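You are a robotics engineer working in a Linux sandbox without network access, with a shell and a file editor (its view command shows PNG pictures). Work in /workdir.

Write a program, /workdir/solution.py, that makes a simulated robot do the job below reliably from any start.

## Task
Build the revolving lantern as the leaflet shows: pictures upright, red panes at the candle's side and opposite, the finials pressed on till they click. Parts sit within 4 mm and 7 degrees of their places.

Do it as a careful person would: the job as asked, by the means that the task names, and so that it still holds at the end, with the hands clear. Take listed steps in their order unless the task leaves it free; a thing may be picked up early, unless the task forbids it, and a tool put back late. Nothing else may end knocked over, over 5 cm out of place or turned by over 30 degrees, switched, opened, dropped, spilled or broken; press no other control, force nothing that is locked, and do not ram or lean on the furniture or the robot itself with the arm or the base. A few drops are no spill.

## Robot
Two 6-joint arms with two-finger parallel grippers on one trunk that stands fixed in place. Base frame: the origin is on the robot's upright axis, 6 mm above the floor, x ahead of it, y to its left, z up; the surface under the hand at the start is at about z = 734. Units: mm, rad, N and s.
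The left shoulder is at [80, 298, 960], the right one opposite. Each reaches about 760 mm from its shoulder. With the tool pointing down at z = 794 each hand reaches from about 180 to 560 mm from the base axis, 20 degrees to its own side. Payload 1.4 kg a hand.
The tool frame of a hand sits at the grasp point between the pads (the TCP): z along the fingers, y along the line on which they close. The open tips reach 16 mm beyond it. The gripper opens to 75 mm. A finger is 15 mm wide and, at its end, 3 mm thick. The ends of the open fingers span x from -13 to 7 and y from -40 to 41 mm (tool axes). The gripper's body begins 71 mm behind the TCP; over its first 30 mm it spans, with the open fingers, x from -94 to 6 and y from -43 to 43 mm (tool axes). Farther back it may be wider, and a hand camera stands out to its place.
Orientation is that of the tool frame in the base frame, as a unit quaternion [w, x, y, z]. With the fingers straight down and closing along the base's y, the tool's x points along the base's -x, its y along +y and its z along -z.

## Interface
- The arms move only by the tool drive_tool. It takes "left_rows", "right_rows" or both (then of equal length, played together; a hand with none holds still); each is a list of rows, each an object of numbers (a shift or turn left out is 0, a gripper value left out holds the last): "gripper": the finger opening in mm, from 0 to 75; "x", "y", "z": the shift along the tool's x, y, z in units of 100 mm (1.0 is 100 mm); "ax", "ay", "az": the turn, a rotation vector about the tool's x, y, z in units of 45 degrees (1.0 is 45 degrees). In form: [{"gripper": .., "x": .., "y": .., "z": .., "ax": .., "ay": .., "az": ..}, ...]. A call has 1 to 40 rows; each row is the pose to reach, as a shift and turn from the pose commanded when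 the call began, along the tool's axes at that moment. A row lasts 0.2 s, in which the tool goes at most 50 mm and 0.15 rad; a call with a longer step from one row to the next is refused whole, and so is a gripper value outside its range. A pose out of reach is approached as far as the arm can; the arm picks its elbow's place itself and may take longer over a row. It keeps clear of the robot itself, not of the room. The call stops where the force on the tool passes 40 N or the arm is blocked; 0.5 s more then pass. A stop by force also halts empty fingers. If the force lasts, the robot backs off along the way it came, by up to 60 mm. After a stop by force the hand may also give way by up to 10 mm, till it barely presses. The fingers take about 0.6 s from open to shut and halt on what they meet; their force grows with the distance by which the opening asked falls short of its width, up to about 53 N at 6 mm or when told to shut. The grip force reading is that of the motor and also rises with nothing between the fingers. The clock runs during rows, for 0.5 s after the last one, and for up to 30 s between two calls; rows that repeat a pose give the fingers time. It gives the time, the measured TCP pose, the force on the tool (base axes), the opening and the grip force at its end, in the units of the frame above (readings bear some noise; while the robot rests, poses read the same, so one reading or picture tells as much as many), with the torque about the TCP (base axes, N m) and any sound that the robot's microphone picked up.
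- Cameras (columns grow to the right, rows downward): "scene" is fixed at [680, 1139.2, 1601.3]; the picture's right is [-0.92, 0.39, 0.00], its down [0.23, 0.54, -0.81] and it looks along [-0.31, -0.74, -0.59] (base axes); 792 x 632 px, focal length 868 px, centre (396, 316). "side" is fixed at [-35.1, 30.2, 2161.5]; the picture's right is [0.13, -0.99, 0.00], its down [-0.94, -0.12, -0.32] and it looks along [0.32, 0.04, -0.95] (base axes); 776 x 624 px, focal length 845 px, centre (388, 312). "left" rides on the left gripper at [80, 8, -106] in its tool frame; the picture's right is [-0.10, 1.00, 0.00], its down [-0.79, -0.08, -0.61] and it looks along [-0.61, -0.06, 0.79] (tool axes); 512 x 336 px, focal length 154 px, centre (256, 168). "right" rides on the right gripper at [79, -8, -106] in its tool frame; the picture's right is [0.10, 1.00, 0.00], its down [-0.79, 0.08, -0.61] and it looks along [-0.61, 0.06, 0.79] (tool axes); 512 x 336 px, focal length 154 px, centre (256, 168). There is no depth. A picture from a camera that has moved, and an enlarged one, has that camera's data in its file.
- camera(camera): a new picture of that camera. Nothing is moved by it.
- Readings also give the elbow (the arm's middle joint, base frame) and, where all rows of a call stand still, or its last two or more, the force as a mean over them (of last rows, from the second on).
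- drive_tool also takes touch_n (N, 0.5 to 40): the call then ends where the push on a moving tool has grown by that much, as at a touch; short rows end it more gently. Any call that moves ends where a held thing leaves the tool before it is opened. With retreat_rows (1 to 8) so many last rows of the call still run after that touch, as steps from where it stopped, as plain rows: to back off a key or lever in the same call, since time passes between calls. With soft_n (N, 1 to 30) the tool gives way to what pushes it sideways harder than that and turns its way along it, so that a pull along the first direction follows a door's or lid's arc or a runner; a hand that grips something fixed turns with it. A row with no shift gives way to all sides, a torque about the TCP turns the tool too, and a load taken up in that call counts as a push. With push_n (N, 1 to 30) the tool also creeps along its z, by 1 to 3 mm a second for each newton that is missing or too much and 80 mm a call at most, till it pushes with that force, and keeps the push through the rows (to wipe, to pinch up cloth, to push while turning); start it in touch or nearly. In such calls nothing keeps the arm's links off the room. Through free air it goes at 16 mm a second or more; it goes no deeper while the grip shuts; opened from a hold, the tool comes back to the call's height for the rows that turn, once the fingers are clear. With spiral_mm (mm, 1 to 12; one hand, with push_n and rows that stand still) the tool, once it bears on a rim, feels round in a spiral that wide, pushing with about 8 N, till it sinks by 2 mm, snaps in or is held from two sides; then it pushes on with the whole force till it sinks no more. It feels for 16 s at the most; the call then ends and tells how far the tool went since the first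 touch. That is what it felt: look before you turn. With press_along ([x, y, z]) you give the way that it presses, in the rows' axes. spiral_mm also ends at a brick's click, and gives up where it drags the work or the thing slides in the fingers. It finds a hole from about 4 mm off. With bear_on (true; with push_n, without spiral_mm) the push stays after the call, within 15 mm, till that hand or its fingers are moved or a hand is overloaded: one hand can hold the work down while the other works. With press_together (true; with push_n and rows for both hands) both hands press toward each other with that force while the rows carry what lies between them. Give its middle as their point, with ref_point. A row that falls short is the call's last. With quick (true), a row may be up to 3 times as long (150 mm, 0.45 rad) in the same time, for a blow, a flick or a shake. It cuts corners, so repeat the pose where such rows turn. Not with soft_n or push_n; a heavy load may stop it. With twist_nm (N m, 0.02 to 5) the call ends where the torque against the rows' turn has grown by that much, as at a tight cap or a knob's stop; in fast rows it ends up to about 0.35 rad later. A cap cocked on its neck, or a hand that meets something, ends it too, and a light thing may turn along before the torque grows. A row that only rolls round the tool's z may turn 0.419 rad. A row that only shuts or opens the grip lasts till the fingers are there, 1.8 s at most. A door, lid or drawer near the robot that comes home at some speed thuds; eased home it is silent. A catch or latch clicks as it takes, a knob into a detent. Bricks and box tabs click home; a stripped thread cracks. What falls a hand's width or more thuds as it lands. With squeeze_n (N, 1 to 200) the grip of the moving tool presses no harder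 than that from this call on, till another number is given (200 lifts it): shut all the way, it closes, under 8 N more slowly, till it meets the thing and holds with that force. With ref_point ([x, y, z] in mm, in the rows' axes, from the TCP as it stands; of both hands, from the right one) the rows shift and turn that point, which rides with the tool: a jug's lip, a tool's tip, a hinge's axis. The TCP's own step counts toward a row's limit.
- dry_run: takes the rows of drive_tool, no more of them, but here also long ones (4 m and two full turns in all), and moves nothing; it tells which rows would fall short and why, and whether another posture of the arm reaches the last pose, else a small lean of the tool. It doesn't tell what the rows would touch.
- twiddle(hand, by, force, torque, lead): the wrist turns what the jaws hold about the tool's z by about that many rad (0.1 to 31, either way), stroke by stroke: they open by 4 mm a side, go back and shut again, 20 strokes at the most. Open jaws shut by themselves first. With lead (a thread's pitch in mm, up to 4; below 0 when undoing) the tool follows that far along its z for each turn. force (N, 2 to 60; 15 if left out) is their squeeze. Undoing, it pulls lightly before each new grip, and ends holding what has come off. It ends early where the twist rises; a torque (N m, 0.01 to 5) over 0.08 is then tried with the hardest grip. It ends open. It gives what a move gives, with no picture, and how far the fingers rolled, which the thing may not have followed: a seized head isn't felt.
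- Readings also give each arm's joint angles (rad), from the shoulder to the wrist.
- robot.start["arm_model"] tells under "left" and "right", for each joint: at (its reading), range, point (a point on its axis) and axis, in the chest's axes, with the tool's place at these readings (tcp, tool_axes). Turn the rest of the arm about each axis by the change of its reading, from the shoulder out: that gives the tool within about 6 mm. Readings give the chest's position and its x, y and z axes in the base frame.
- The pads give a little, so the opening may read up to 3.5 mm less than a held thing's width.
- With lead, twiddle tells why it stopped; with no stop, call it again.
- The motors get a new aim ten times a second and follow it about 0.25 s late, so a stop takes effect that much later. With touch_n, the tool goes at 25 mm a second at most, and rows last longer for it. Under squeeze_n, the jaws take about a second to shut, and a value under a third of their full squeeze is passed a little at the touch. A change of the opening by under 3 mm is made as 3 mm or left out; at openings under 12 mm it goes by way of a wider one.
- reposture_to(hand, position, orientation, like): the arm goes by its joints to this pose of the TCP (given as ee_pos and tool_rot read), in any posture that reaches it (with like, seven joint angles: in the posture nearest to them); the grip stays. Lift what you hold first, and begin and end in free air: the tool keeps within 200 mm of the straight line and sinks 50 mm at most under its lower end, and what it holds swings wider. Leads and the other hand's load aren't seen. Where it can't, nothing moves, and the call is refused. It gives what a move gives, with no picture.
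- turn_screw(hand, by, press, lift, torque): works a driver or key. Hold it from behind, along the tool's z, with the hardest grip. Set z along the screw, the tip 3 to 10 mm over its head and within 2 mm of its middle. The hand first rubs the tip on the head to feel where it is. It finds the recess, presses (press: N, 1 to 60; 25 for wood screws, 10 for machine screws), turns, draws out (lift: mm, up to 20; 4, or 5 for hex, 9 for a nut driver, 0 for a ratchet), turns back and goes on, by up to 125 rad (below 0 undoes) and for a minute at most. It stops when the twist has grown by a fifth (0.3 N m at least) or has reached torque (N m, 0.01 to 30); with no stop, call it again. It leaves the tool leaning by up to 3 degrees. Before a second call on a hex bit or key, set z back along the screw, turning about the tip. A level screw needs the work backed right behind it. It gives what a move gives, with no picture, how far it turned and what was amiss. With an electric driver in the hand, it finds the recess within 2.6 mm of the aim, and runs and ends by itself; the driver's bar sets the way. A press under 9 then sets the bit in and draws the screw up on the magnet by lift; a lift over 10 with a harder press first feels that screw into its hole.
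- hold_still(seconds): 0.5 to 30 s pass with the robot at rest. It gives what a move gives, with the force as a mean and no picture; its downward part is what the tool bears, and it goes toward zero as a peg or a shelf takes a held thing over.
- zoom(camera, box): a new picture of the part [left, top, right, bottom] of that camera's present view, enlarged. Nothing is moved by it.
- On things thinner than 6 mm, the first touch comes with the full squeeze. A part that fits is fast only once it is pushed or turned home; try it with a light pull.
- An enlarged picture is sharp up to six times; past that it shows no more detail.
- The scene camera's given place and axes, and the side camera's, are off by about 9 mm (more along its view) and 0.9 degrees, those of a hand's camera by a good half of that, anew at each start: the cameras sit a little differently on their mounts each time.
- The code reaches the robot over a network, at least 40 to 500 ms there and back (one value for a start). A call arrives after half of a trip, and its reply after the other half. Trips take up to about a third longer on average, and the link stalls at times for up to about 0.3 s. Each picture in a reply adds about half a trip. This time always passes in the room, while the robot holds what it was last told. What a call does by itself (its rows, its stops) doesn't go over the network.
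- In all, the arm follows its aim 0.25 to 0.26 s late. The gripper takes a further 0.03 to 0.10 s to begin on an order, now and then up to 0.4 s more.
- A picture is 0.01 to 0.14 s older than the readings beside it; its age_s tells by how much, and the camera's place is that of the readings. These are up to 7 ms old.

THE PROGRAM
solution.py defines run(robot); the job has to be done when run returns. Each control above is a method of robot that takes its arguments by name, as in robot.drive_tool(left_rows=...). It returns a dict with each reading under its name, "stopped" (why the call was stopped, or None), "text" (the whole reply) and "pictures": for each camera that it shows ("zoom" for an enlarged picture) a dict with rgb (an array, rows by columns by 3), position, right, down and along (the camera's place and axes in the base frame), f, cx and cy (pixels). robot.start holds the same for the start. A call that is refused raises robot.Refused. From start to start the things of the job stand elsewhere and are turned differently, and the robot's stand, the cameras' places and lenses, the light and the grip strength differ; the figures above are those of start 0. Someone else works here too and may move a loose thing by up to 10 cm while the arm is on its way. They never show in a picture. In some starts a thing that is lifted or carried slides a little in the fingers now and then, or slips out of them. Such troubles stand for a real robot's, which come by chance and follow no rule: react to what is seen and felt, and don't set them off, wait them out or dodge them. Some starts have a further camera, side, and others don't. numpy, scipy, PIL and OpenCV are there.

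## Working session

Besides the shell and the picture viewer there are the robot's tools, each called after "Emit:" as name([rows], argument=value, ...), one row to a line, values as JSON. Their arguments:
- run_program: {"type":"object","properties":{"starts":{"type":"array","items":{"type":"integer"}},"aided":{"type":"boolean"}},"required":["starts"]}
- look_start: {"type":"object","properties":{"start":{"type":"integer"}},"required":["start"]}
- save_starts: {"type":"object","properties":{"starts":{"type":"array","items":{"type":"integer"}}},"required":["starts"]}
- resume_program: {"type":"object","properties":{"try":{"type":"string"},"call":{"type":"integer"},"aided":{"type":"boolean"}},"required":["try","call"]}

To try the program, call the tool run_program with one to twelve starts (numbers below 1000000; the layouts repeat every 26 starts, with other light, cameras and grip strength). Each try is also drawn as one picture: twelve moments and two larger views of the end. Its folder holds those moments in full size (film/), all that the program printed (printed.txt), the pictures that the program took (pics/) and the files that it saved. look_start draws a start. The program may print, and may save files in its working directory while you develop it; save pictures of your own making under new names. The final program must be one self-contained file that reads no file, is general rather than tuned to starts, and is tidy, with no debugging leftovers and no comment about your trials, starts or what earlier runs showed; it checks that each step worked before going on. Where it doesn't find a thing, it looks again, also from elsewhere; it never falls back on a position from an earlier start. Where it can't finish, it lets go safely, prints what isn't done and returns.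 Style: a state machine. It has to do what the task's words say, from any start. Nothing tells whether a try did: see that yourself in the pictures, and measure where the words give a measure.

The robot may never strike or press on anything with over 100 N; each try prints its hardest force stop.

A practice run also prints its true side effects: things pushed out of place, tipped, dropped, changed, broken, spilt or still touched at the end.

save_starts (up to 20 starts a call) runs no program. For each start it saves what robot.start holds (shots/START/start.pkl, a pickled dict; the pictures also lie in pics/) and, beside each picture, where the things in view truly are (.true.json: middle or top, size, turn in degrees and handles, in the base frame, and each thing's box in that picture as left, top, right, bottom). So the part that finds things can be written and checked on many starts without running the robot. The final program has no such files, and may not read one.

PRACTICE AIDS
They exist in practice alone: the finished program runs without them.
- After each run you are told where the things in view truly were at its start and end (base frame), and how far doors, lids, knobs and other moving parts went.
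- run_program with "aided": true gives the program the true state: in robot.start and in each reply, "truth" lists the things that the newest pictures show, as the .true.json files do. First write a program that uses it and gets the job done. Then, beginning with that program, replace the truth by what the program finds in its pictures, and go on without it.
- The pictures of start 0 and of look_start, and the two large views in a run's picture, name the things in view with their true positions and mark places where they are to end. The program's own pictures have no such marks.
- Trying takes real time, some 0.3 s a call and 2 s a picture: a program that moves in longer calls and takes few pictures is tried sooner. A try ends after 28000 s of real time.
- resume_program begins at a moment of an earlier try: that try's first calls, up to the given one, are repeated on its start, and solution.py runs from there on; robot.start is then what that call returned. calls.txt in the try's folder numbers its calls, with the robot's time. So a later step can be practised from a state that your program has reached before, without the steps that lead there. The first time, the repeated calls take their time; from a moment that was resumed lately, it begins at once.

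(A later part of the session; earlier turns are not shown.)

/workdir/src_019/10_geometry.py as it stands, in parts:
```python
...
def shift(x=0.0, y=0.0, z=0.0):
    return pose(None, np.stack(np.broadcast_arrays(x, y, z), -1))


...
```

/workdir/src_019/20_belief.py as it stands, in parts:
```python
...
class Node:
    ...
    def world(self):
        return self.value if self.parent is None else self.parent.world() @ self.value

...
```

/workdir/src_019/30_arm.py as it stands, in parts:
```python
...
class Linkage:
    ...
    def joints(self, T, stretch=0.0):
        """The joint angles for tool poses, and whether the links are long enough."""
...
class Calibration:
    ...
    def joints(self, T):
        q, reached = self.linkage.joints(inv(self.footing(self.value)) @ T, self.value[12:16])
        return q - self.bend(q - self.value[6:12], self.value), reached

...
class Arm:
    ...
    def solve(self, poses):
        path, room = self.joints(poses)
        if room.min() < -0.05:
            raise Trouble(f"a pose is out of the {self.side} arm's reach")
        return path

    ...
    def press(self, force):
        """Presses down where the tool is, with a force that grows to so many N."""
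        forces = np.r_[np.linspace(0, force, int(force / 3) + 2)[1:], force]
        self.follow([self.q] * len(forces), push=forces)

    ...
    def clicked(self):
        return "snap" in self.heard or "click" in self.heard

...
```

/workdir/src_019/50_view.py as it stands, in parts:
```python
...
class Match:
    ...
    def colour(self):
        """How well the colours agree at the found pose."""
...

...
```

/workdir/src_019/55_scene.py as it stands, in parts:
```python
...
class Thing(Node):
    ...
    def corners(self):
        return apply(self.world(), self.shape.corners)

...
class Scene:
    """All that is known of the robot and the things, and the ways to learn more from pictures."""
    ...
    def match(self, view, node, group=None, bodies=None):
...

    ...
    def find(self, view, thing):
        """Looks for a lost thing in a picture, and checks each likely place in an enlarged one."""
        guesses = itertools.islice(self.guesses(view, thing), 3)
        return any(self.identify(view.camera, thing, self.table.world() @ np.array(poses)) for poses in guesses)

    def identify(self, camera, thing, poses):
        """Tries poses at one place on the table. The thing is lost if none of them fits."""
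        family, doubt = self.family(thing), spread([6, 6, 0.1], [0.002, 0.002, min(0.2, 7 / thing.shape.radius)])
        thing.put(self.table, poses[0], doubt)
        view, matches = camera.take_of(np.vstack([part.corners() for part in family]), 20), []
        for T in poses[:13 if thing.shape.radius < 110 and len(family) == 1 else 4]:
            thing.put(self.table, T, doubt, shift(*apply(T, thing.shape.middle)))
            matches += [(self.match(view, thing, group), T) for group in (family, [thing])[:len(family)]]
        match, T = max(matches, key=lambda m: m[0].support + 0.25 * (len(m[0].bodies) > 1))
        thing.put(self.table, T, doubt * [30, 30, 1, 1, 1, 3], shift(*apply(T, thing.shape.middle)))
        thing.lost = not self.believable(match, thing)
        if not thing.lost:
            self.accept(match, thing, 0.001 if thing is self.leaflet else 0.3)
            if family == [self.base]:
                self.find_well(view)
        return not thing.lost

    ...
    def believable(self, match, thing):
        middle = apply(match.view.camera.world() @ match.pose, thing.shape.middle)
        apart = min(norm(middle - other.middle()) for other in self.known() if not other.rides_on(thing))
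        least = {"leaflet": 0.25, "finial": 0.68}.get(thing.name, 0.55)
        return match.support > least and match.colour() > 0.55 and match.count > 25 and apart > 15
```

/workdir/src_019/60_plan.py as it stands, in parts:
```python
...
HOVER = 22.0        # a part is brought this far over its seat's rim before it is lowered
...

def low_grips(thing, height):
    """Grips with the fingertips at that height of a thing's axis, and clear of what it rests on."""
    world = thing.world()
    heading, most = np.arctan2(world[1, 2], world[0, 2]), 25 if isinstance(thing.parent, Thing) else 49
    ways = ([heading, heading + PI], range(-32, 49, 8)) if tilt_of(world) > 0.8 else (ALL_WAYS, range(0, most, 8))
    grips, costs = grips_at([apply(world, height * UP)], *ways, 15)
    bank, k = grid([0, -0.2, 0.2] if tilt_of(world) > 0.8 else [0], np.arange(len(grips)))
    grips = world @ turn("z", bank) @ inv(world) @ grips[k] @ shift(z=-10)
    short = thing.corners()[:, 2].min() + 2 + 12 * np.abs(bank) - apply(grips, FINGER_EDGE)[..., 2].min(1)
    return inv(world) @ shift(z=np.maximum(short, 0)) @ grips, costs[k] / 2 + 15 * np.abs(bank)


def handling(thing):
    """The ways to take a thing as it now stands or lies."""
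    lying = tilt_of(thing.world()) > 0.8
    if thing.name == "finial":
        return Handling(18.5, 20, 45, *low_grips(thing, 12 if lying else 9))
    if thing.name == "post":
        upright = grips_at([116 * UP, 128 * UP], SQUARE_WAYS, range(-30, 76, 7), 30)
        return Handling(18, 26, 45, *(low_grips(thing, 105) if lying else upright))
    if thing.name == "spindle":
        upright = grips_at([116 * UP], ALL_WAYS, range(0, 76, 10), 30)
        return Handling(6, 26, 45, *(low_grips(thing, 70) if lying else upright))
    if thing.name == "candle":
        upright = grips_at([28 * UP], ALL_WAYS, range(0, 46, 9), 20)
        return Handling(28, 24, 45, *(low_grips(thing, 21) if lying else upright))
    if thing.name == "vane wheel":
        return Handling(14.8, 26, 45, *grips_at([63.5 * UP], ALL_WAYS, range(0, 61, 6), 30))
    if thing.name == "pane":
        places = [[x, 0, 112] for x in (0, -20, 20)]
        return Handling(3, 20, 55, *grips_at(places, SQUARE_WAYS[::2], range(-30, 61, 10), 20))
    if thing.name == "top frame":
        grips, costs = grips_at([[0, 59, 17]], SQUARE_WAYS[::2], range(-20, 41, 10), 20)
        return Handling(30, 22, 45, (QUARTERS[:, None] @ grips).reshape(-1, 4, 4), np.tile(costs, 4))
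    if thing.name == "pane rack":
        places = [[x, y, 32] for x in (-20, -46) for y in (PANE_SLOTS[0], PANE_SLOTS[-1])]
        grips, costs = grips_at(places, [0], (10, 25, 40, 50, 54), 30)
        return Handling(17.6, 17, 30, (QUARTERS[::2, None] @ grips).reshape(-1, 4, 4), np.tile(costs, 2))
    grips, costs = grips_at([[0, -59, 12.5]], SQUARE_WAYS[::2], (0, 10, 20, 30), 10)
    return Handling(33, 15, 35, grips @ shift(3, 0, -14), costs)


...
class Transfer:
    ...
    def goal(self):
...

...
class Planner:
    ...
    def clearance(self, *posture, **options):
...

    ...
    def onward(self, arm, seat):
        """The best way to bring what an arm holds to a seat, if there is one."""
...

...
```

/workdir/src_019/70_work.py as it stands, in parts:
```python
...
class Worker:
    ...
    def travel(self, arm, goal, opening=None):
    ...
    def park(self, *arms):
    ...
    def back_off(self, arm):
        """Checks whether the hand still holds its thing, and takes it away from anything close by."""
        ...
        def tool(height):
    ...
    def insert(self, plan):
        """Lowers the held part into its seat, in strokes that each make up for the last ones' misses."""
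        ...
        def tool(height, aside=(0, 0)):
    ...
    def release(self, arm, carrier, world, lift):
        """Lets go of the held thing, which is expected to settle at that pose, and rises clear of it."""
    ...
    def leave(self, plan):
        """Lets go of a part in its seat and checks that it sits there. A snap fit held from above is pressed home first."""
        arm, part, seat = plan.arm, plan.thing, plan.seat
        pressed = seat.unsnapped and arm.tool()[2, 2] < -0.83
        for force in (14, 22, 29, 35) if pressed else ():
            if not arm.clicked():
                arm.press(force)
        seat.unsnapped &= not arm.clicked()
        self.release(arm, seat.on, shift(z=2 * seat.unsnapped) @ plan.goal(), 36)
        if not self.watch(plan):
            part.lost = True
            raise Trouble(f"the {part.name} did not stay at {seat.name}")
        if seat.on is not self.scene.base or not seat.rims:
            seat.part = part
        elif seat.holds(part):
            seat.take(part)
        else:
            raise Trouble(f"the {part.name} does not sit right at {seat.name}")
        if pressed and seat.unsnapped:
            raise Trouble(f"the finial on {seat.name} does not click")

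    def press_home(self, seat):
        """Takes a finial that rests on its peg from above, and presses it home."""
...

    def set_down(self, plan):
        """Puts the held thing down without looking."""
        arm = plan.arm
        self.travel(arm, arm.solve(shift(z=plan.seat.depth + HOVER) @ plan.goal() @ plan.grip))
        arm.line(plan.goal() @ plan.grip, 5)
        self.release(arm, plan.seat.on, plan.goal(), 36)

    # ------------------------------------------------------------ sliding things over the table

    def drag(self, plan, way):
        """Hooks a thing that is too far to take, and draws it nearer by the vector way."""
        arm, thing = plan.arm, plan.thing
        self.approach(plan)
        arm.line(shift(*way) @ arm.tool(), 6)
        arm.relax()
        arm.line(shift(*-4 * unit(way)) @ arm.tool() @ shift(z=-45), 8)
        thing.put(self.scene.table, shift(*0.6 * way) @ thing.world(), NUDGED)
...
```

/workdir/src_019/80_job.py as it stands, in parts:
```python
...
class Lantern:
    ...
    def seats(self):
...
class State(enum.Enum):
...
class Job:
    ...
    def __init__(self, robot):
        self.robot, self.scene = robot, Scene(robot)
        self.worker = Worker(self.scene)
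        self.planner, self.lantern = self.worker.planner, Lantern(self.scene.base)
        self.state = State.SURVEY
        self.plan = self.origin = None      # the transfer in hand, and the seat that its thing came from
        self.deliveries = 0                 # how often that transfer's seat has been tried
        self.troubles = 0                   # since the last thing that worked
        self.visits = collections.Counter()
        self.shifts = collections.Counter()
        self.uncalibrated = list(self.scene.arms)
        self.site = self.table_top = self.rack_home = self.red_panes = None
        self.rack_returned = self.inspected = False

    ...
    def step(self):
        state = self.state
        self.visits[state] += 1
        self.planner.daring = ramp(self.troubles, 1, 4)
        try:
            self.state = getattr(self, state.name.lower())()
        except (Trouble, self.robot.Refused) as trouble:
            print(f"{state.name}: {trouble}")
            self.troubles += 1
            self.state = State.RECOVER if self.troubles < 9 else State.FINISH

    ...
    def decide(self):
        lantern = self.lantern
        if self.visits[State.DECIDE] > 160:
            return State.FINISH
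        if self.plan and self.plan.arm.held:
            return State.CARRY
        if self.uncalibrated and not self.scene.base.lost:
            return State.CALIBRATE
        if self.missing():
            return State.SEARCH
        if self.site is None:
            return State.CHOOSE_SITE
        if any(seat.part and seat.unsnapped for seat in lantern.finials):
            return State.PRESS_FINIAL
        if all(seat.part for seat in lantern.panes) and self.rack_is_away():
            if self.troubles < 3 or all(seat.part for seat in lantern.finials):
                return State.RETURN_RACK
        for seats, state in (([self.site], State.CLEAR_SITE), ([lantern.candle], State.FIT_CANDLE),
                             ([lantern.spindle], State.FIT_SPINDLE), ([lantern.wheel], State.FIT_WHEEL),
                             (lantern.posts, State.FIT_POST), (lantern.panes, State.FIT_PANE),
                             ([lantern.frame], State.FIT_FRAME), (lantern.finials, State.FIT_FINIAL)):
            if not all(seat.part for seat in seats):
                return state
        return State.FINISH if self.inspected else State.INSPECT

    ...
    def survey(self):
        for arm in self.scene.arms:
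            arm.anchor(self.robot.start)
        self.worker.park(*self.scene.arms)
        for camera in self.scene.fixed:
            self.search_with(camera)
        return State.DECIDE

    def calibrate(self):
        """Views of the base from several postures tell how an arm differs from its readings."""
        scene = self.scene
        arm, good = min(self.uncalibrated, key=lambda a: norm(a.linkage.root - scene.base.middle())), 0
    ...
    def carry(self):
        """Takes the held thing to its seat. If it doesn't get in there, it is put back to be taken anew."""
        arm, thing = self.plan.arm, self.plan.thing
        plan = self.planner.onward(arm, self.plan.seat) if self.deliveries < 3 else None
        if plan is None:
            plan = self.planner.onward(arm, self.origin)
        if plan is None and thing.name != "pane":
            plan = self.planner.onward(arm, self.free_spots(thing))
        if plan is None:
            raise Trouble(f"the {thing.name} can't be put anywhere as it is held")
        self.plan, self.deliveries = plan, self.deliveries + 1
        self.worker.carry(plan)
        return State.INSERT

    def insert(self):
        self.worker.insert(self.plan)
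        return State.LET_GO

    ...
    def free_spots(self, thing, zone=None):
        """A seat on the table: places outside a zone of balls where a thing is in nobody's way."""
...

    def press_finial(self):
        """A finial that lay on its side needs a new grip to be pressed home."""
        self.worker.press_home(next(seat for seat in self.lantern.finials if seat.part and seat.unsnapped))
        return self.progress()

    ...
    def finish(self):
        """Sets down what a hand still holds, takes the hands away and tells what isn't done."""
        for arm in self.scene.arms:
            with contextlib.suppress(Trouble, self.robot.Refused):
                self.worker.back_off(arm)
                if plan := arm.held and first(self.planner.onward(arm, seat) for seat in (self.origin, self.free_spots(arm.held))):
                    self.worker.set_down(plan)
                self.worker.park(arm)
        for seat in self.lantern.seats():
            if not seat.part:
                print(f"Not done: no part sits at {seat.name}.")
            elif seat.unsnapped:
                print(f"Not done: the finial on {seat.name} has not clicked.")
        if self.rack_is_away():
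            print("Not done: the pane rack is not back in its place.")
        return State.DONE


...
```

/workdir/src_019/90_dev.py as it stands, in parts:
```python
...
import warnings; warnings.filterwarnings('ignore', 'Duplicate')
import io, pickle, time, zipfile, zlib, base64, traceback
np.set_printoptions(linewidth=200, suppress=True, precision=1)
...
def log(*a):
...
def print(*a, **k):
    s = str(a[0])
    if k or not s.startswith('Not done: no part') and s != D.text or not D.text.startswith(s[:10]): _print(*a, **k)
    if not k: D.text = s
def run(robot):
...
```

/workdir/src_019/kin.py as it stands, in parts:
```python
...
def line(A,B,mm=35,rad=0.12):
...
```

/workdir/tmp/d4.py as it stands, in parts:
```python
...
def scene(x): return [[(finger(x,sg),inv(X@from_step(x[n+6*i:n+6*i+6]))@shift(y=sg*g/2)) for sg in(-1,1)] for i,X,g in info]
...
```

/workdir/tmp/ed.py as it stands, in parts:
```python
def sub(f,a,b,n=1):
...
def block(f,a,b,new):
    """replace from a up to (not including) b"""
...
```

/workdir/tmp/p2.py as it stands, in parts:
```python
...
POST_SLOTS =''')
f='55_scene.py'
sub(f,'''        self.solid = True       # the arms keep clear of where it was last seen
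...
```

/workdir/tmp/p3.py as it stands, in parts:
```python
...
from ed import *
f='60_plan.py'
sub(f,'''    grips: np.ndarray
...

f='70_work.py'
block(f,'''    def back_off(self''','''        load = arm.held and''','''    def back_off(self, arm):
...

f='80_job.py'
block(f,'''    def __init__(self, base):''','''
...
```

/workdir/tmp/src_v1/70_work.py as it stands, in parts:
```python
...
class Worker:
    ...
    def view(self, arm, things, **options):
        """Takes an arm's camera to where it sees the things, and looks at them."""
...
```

```bash
cd /workdir && cat > tmp/e1.py <<'E'
import sys; sys.path.insert(0,'tmp')
from ed import *
sub('60_plan.py','''def low_grips(thing, height):
    """Grips with the fingertips at that height of a thing's axis, and clear of what it rests on."""''','''def low_grips(thing, height, clear=2):
    """Grips with the fingertips at that height of a thing's axis, and so far clear of what it rests on."""''')
sub('60_plan.py','thing.corners()[:, 2].min() + 2 + 12 * np.abs(bank)','thing.corners()[:, 2].min() + clear + 12 * np.abs(bank)')
sub('60_plan.py','*low_grips(thing, 12 if lying else 9))','*(low_grips(thing, 12) if lying else low_grips(thing, 9, 5)))')
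sub('70_work.py','''        for force in (14, 22, 29, 35) if pressed else ():
            if not arm.clicked():
                arm.press(force)
        seat.unsnapped &= not arm.clicked()
        self.release(arm, seat.on, shift(z=2 * seat.unsnapped) @ plan.goal(), 36)
''','''        for force in (15, 22, 28, 34) if pressed else ():
            if not arm.clicked():
                arm.press(force)
        self.release(arm, seat.on, plan.goal(), 36)
        seat.unsnapped &= not arm.clicked()
''')
sub('80_job.py','''        if any(seat.part and seat.unsnapped for seat in lantern.finials):
            return State.PRESS_FINIAL
''','''        if self.unpressed():
            return State.PRESS_FINIAL
''')
sub('80_job.py','''    def press_finial(self):
        """A finial that lay on its side needs a new grip to be pressed home."""
        self.worker.press_home(next(seat for seat in self.lantern.finials if seat.part and seat.unsnapped))
''','''    def unpressed(self):
        return [seat for seat in self.lantern.finials if seat.part and seat.unsnapped and self.presses[seat] < 4]

    def press_finial(self):
        """A finial that lay on its side needs a new grip to be pressed home."""
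        seat = self.unpressed()[0]
        self.presses[seat] += 1
        self.worker.press_home(seat)
''')
sub('80_job.py','''        self.visits = collections.Counter()
        self.shifts = collections.Counter()
''','''        self.visits = collections.Counter()     # by state
        self.shifts = collections.Counter()     # by thing
        self.presses = collections.Counter()    # by seat
''')
sub('55_scene.py','''        return any(self.identify(view.camera, thing, self.table.world() @ np.array(poses)) for poses in guesses)

    def identify(self, camera, thing, poses):
''','''        least = {"leaflet": 0.25, "finial": 0.66}.get(thing.name, 0.55)
        return any(self.identify(view.camera, thing, self.table.world() @ np.array(poses), least) for poses in guesses)

    def identify(self, camera, thing, poses, least_support=0.52):
''')
sub('55_scene.py','thing.lost = not self.believable(match, thing)','thing.lost = not (match.support > least_support and self.believable(match, thing))')
sub('55_scene.py','''        least = {"leaflet": 0.25, "finial": 0.68}.get(thing.name, 0.55)
        return match.support > least and match.colour()''','''        return match.colour()''')
E
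python3 tmp/e1.py; bash tmp/tr.sh 019_start25 "base is not where it was drawn" 22 40; echo; bash tmp/tr.sh 019_start25 "pane does not sit right" 24 16
```

```text
75 l fini:85/0/1.0*
75 seen [-0.3 -0.4 19.6|43 11 5]
76 stroke [-1.1 1.3 4.9|5 2 2] F [-0.8 -0.1 0.5]
77 line [-0.4 0.6 0.3|4 1 -5] F [-0.3 0.9 4.3]
79 grip 32 [-0.2 0.7 0.8|5 0 -5] F [0.4 0.2 0.5]
80 line [-0.0 -0.0 0.0|0 0 -0] F [ 0.3 0.5 -0.5]
81 l fini:83/1/1.4
81 seen [1.0 -0.2 0.0|0 0 -19]
81 == CLEAR_SITE t=176 cpu=74
81 == PLACE_BASE t=176 cpu=74
81 == DRAW_BASE t=176 cpu=74
84 GRASP HOOK left [537.4 84.9 756.1] lean 25 cost 0.0
85 glide l 1 [562. 94. 796.] off 4
86 identify left base:100/1/0.9* [536.5 84.6 756.3]
87 stroke [-1.5 0.4 7.0|2 -0 -1] F [-0.4 -0.8 0.2]
88 stroke [-1.0 0.3 1.9|1 9 -2] F [-0.8 -0.4 0.8]
89 stroke [-1.4 0.2 -2.2|0 6 -2] F [-1.7 0.4 1.7]
90 stroke [1.1 -0.2 1.9|-3 -3 -0] F [-0.2 -0.4 0.5]
91 stroke [-1.8 0.1 -1.4|-1 6 1] F [-1.4 1.3 0.4]
92 line F [ 3.3 -2.1 1.2]
94 line F [ 3.5 -2.2 -1.8]
95 identify left !base:16/4/12.2* [503.7 99.4 756.3]
95 TROUBLE the base is not where it was drawn to
95 == RECOVER t=202 cpu=75
95 == SEARCH t=202 cpu=75
96 glide l 1 [ 126. 559. 1061.] off 9
98 identify side base:92/10/4.0* [526.9 85.5 756.5]
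98 == INSPECT t=208 cpu=80
98 == CLEAR_SITE t=208 cpu=80
98 == PLACE_BASE t=208 cpu=80
98 == DRAW_BASE t=208 cpu=80
100 GRASP vane wheel right [370.1 121.8 779.6] lean 30 cost 2.9
101 glide r 2 [371. 118. 852.] off 12
102 r whee:80/2/1.9
103 stroke [-1.3 -0.0 26.1|3 6 -2] F [0.2 0.2 1.6]
104 stroke [0.0 0.5 3.9|1 2 3] F [-0.4 -0.1 0.8]
105 stroke [-0.7 0.2 -0.9|0 -0 1] F [ 0.1 -0.8 1.2]
106 grip 0 F [-0.1 -0.4 3.1]
107 line F [-1.8 -1.9 -1.3]
108 r whee:90/1/2.2
108 == CARRY t=236 cpu=83
111 glide r 2 [ 593. -235. 831.] off 22
111 INSERT vane wheel a free spot [ 592. -236. 746.8] lean 30 q [0.21 1.07 0.54 1.31 0.5 1.18]
112 r whee:89/0/0.4
112 seen [1.7 1.2 22.5|16 1 6]
113 stroke [-2.1 -0.9 3.3|6 6 -2] F [0.3 1. 1.5]
114 line [-0.6 0.6 0.4|-1 2 1] F [1.7 0.2 4.3]
116 grip 28 [-0.5 0.7 0.7|-1 2 2] F [ 0.3 0. -0. ]
117 line [-0.0 0.0 0.0|0 0 -0] F [-2. -0.1 -1.4]
118 r whee:84/1/0.9
118 seen [-0.0 -0.7 0.0|0 0 -0]
118 == CLEAR_SITE t=252 cpu=84
118 == PLACE_BASE t=252 cpu=85
120 GRASP base left [526.9 85.5 756.6] lean 30 cost 1.2
121 glide l 2 [585. 110. 806.] off 4
122 identify left base:97/1/2.5* [529.2 84.7 756.7]
123 stroke [-1.1 0.7 16.9|4 4 1] F [ 0.4 -0.5 1.1]
124 stroke [-0.4 0.3 2.6|1 3 2] F [-0.7 -0.7 0.5]
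125 stroke [-1.2 -0.8 -2.0|-5 1 -3] F [-6.2 1. 1.8]
126 stroke [-0.4 0.4 0.9|2 6 1] F [-0.9 -0.2 0. ]
127 grip 0 F [ 2.4 -1.1 2. ]
128 TEXT stopped in row 5 (left hand): the held thing left the tool; the commanded pose is now the measured one []
129 TROUBLE stopped in row 5 (left hand): the held thing left the tool; the commanded pose is now the measured one

517 glide r 1 [ 363. -109. 1021.] off 10
520 glide l 2 [ 318. 49. 1052.] off 8
520 INSERT pane side 4 [319.2 47.8 769.5] lean 40 q [-0.94 -0.01 1.36 1.27 -0.54 -0.88]
522 r base:87/1/1.0 pane:99/0/0.7
522 l base:82/1/0.7 pane:81/1/0.4
522 seen [-1.7 2.0 168.5|4 2 4]
523 stroke [-2.1 0.4 151.9|2 3 4] F [ 1.4 -1.7 0.8]
525 r base:87/0/0.3 pane:100/2/0.6
525 l base:85/17/2.3 pane:96/0/0.1
525 seen [-1.5 -1.4 151.9|1 1 -0]
526 stroke [2.0 -2.3 142.1|-3 -7 -6] F [ 1. -1.1 0. ]
528 r base:87/0/0.3 pane:99/3/0.9
528 l base:71/13/1.9 pane:98/0/0.2
528 seen [1.6 -0.1 142.0|1 -6 -2]
529 stroke [1.6 -0.2 119.3|-1 -5 -1] F [ 0.4 -2.1 0.4]
531 r base:87/0/0.2 pane:97/0/0.4
531 l base:66/1/0.5 pane:96/0/0.1
531 seen [1.7 -0.1 119.5|-3 -6 -1]
532 line [0.5 0.3 -0.9|-1 -1 6] F [0.6 0.6 2.2]
534 grip 17 [0.7 -0.1 -0.7|-1 -1 4] F [-0.1 0. 0.2]
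535 line [0.0 -0.0 -0.0|0 -0 -0] F [ 0.3 -0.3 -1. ]
537 r base:85/0/0.1 pane:76/2/3.9*
537 l base:79/4/1.0 pane:100/0/0.8*
537 seen [2.6 1.2 1.9|12 13 2]
537 TROUBLE the pane does not sit right at side 4
537 == RECOVER t=934 cpu=166
537 == SEARCH t=934 cpu=166
537 == INSPECT t=934 cpu=166
538 glide l 1 [211. 11. 987.] off 6
539 == RETURN_RACK t=938 cpu=167
541 GRASP pane rack left [573.1 381.9 765. ] lean 40 cost 3.4
542 glide l 2 [517. 391. 810.] off 6
543 l rack:88/1/2.0
544 stroke [-1.3 0.7 10.0|2 9 -2] F [-1. 0.1 0.8]
545 stroke [-1.8 0.4 2.0|-0 -1 -1] F [ 1.1 -0.5 0.7]
546 stroke [0.4 0.4 -0.1|-1 -2 2] F [-0.5 0.4 1. ]
547 grip 0 F [-0.1 -0.1 1.3]
548 line F [-3.9 1.5 1. ]
549 line F [2.7 0.2 0.7]
551 grip 33 F [-2.6 0.2 -0. ]
552 line F [-3.9 0.7 -0.5]
```

```bash
cd /workdir && cat > tmp/e1.py <<'E'
import sys; sys.path.insert(0,'tmp')
from ed import *
block('70_work.py','    def set_down(self, plan):','    # ------------------------------------------------------------ sliding','''    def set_down(self, plan):
        """Puts the held thing down without looking."""
        arm = plan.arm
        self.travel(arm, arm.solve(shift(z=plan.seat.depth + HOVER) @ plan.goal() @ plan.grip))
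        arm.line(plan.goal() @ plan.grip, 5)
        self.release(arm, plan.seat.on, plan.goal(), 36)

    def abandon(self, arm):
        """Lowers the held thing where it is, as far as there is room, and lets go."""
        poses = shift(z=-np.arange(0, 500, 4)) @ arm.tool()
        q, inside = arm.joints(poses)
        room = self.planner.clearance(arm, q, arm.opening, (arm.held, arm.held.value))
        arm.line(poses[np.argmin((inside > 0.05) & (room > 8))], 8)
        self.release(arm, self.scene.table, arm.held.world(), 36)

''')
block('80_job.py','''        for arm in self.scene.arms:
            with contextlib.suppress(Trouble, self.robot.Refused):''','        for seat in self.lantern.seats():\n            if not seat.part','''        for arm in self.scene.arms:
            with contextlib.suppress(*self.mishaps):
                self.worker.back_off(arm)
                if plan := arm.held and self.way_out(arm):
                    self.worker.set_down(plan)
            with contextlib.suppress(*self.mishaps):
                if arm.held:
                    self.worker.abandon(arm)
                self.worker.park(arm)
''')
sub('80_job.py','except (Trouble, self.robot.Refused) as trouble','except self.mishaps as trouble')
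sub('80_job.py','''        self.robot, self.scene = robot, Scene(robot)
''','''        self.mishaps = Trouble, robot.Refused, ArithmeticError, LookupError, ValueError, RuntimeError
        self.scene = Scene(robot)
''')
sub('80_job.py','''        plan = self.planner.onward(arm, self.plan.seat) if self.deliveries < 3 else None
        if plan is None:
            plan = self.planner.onward(arm, self.origin)
        if plan is None and thing.name != "pane":
            plan = self.planner.onward(arm, self.free_spots(thing))
        if plan is None:
''','''        plan = self.deliveries < 3 and self.planner.onward(arm, self.plan.seat) or self.way_out(arm)
        if not plan:
''')
sub('80_job.py','''    def insert(self):
''','''    def way_out(self, arm):
        """A plan to put the held thing back, or else on the table, from where a pane could not be taken again."""
        plan = self.planner.onward(arm, self.origin)
        return plan or arm.held.name != "pane" and self.planner.onward(arm, self.free_spots(arm.held))

    def insert(self):
''')
E
python3 tmp/e1.py; cat build.py | head -40; sed -n 1,30p src/10_geometry.py; grep -n "class Trouble" -A8 src/*.py; ./build.py dev; OMP_NUM_THREADS=1 python3 tmp/sim.py 4 | tail -3
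```

```text
#!/usr/bin/env python3
"""build.py final | dev [STOP_AT] [run-folder call] ; optional tmp/patch.py is exec'd with job"""
import sys,glob,zipfile,base64,os
s=''.join(open(f).read() for f in sorted(glob.glob('src/[1-8][0-9]_*.py')))
a=sys.argv[1:]
if a[0]=='dev':
    ck=None
    if len(a)>2: ck=(int(a[3]),base64.b64encode(zipfile.ZipFile(f'runs/{a[2]}/rec.zip').read('ck%04d'%int(a[3]))).decode())
    s+=open('src/90_dev.py').read()+'\nOFFLINE=False\nSTOP_AT=%r\nPATCH=%r\nCHECKPOINT=%r\n'%(a[1] if len(a)>1 else '',os.environ.get('PATCH',''),ck)
compile(s,'solution.py','exec'); open('solution.py','w').write(s); print(len(s.split('\n')),'lines')
"""Builds the revolving lantern.

Units are mm, rad, N and s. Poses are 4x4 matrices; most helpers also take stacks of them.

One Kalman filter holds the arms' calibration, the cameras' mounts and the pose of every thing.
It is fed by fitting the edges of the parts' models to enlarged pictures. While one hand fits a
part, the other hand's camera watches from the side. The job itself is the state machine in Job.
"""
import collections
import contextlib
import dataclasses
import enum
import functools
import itertools
import typing

import cv2
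import numpy as np
from scipy.sparse.csgraph import dijkstra
from scipy.spatial import ConvexHull
from scipy.spatial.distance import cdist
from scipy.spatial.transform import Rotation

PI = np.pi
UP = np.array([0.0, 0.0, 1.0])


class Trouble(Exception):
    """A step did not work."""

src/10_geometry.py:28:class Trouble(Exception):
src/10_geometry.py-29-    """A step did not work."""
src/10_geometry.py-30-
src/10_geometry.py-31-
src/10_geometry.py-32-class NoWay(Trouble):
src/10_geometry.py-33-    """An arm can't get to where it is wanted."""
src/10_geometry.py-34-
src/10_geometry.py-35-
src/10_geometry.py-36-# ---------------------------------------------------------------- geometry
2745 linesTraceback (most recent call last):
  File "/workdir/tmp/sim.py", line 49, in <module>
    job=load(s,os.environ['FROM']) if os.environ.get('FROM') else fresh(s)
                                                                  ~~~~~^^^
  File "/workdir/tmp/sim.py", line 44, in fresh
    o.robot=job.robot
            ^^^^^^^^^
AttributeError: 'Job' object has no attribute 'robot'
```

```bash
cd /workdir && cat > tmp/e1.py <<'E'
import sys; sys.path.insert(0,'tmp')
from ed import *
sub('80_job.py','except self.mishaps as trouble','except Exception as trouble')
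sub('80_job.py','suppress(*self.mishaps)','suppress(Exception)',0)
sub('80_job.py','''        self.mishaps = Trouble, robot.Refused, ArithmeticError, LookupError, ValueError, RuntimeError
''','')
sub('90_dev.py','''    s = str(a[0])
''','''    s = str(a[0])
    if sys.exc_info()[0] and not isinstance(sys.exc_info()[1], Trouble): log('TROUBLE EXC', traceback.format_exc())
''')
sub('90_dev.py','import io, pickle','import sys, io, pickle')
E
python3 tmp/e1.py; sed -n 1,70p tmp/sim.py
```

```text
# kinematic dry run of the whole job with perfect sight
exec(open('tmp/lib.py').read())
import os
OFFLINE=True; STOP_AT=os.environ.get('STOP','')
exec(open('src/90_dev.py').read())
LOG=[]
def log(*a): LOG.append(' '.join(map(str,a)))
class Kin:
    class Refused(Exception): pass
    def __init__(s,st): s.start=st
def send(arm,aims,opening=None,**k):
    D.n+=1; D.t+=len(aims)*.2+.8
    if opening is not None: arm.opening=opening or D.width
def follow(arm,path,opening=None,**k):
    send(arm,path,opening); arm.calibration.q=np.array(path[-1]); arm.commanded=arm.linkage.tool(arm.q); arm.heard+='click'*bool(np.any(k.get('push',0)))
    if arm.held is D.job.scene.pane_rack: pass
Arm.send,Arm.follow=send,follow
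Scene.look=lambda S,c,things,*a,**k:[True]*len(things)
Scene.identify=lambda *a,**k:True
Scene.observe=Scene.seek=Arm.anchor=lambda *a:True
Scene.redness=lambda S,v,p:[1-S.panes.index(p)%2]*20
Scene.check_table=Camera.take_of=Scene.look_at_fingers=Scene.balance=Camera.take=Job.search_with=lambda *a:None
@hook(Worker,'grasp')
def _(old,W,plan,*a): D.width=plan.how.width-1; return old(W,plan,*a)
exec(open('tmp/simfix.py').read()) if os.path.exists('tmp/simfix.py') else 0
Job.lost=lambda j:[]
@hook(Job,'step')
def _(old,job):
    D.job=job; D.steps+=1
    if job.state.name not in D.saved and not os.environ.get('FROM'):
        D.saved.add(job.state.name); P(open(f'tmp/ck/{D.s}_{job.state.name}','wb')).dump(job)
    if D.steps>330: log('TROUBLE LOOP',job.state.name); job.state=State.DONE
    else: old(job)
def load(s,state): D.job=U(open(f'tmp/ck/{s}_{state}','rb')).load(); return D.job
def fresh(s):
    S=true_scene(s); extra=pickle.load(open('tmp/extra.pkl','rb'))[s]
    if extra['leaflet'] is not None: S.leaflet.put(S.table,shift(z=S.table_z())@extra['leaflet'],np.zeros(6))
    for f in S.finials:
        for T in extra['finials']+[shift(x,-250)@f.rests[s%12+1] for x in (300,370,420)]:
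            T=shift(*T[:2,3],S.table_z())@turn('z',yaw_of(T))@f.rests[int(T[2,2]<.5)]@shift(z=12*(T[2,2]<.5))
            if f.lost and min(norm(g.middle()-apply(T,f.shape.middle)) for g in S.known())>30: f.put(S.table,T,np.zeros(6))
    S0=globals()['Scene']; globals()['Scene']=lambda r:S; job=Job(Proxy()); globals()['Scene']=S0
    for o in S.arms+S.fixed+[a.camera for a in S.arms]:
        o.robot=job.robot
        if hasattr(o,'whole'): o.whole.rgb=o.whole.light=None
    return job
D.robot=Kin(None)
for s in map(int,sys.argv[1:]):
    job=load(s,os.environ['FROM']) if os.environ.get('FROM') else fresh(s)
    D.n=D.t=D.steps=0; LOG.clear(); t0=time.time(); D.s=s; D.saved=set(); out=io.StringIO()
    with contextlib.redirect_stdout(out): job.run()
    open(f'tmp/sim{s}.txt','w').write('\n'.join(LOG))
    print(s,'t=%.0f cpu=%.0f'%(D.t,time.time()-t0),' '.join(('RACK' if 'rack' in l else l.split()[1][:2])+('L' if 'left' in l else 'R')+l.split()[-1].split('.')[0] for l in LOG if l.startswith('GRASP') and (l.split()[1] in ('finial','HOOK','top') or 'rack' in l or float(l.split()[-1])>3)),'FAIL' if 'Not done' in out.getvalue() else '',set(l[8:] for l in LOG if l.startswith('TROUBLE')) or '',flush=True)
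```

```bash
cd /workdir && sed -i 's/o.robot=job.robot/o.robot=Proxy()/' tmp/sim.py && ./build.py dev; export OMP_NUM_THREADS=1; python3 tmp/sim.py 4 | tail -3 & python3 tmp/sim.py 8 | tail -3; wait
```

```text
2745 lines
4 t=891 cpu=35 paL3 toL1 RACKL2 RACKL0 toL0 fiR1 fiR0 fiR4 fiL0 fiR1 fiR0 fiR5 fiR1 fiR0  {'EXC Traceback (most recent call last):\n  File "solution.py", line 2118, in step\n    self.state = getattr(self, state.name.lower())()\n                 ~~~~~~~~~~~~~~~~~~~~~~~~~~~~~~~~~^^\n  File "solution.py", line 2180, in survey\n    arm.anchor(self.robot.start)\n               ^^^^^^^^^^\nAttributeError: \'Job\' object has no attribute \'robot\'\n'}
8 t=919 cpu=36 fiL4 fiL4 fiR4 RACKL1 RACKL0 toL0 fiL1 fiR0 fiL1 fiL0 fiL1 fiR0 fiL4 fiL0  {'EXC Traceback (most recent call last):\n  File "solution.py", line 2118, in step\n    self.state = getattr(self, state.name.lower())()\n                 ~~~~~~~~~~~~~~~~~~~~~~~~~~~~~~~~~^^\n  File "solution.py", line 2180, in survey\n    arm.anchor(self.robot.start)\n               ^^^^^^^^^^\nAttributeError: \'Job\' object has no attribute \'robot\'\n'}
```

```bash
cd /workdir && sed -i 's/^        self.scene = Scene(robot)$/        self.robot, self.scene = robot, Scene(robot)/' src/80_job.py && ./build.py dev; export OMP_NUM_THREADS=1; python3 tmp/sim.py 10 | tail -3 & python3 tmp/sim.py 11 | tail -3; wait
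```

```text
2745 lines
11 t=929 cpu=31 fiL8 fiL7 RACKL2 RACKL0 toL0 fiR1 fiR0 fiL1 fiL0 fiL3 fiR0 fiR3 fiL0  
10 t=917 cpu=44 fiL5 fiR5 paL3 RACKL1 RACKL0 toL0 fiR1 fiR0 fiL1 fiL0 fiL1 fiR0 fiR2 fiL0  {'the left arm has no free way'}
```

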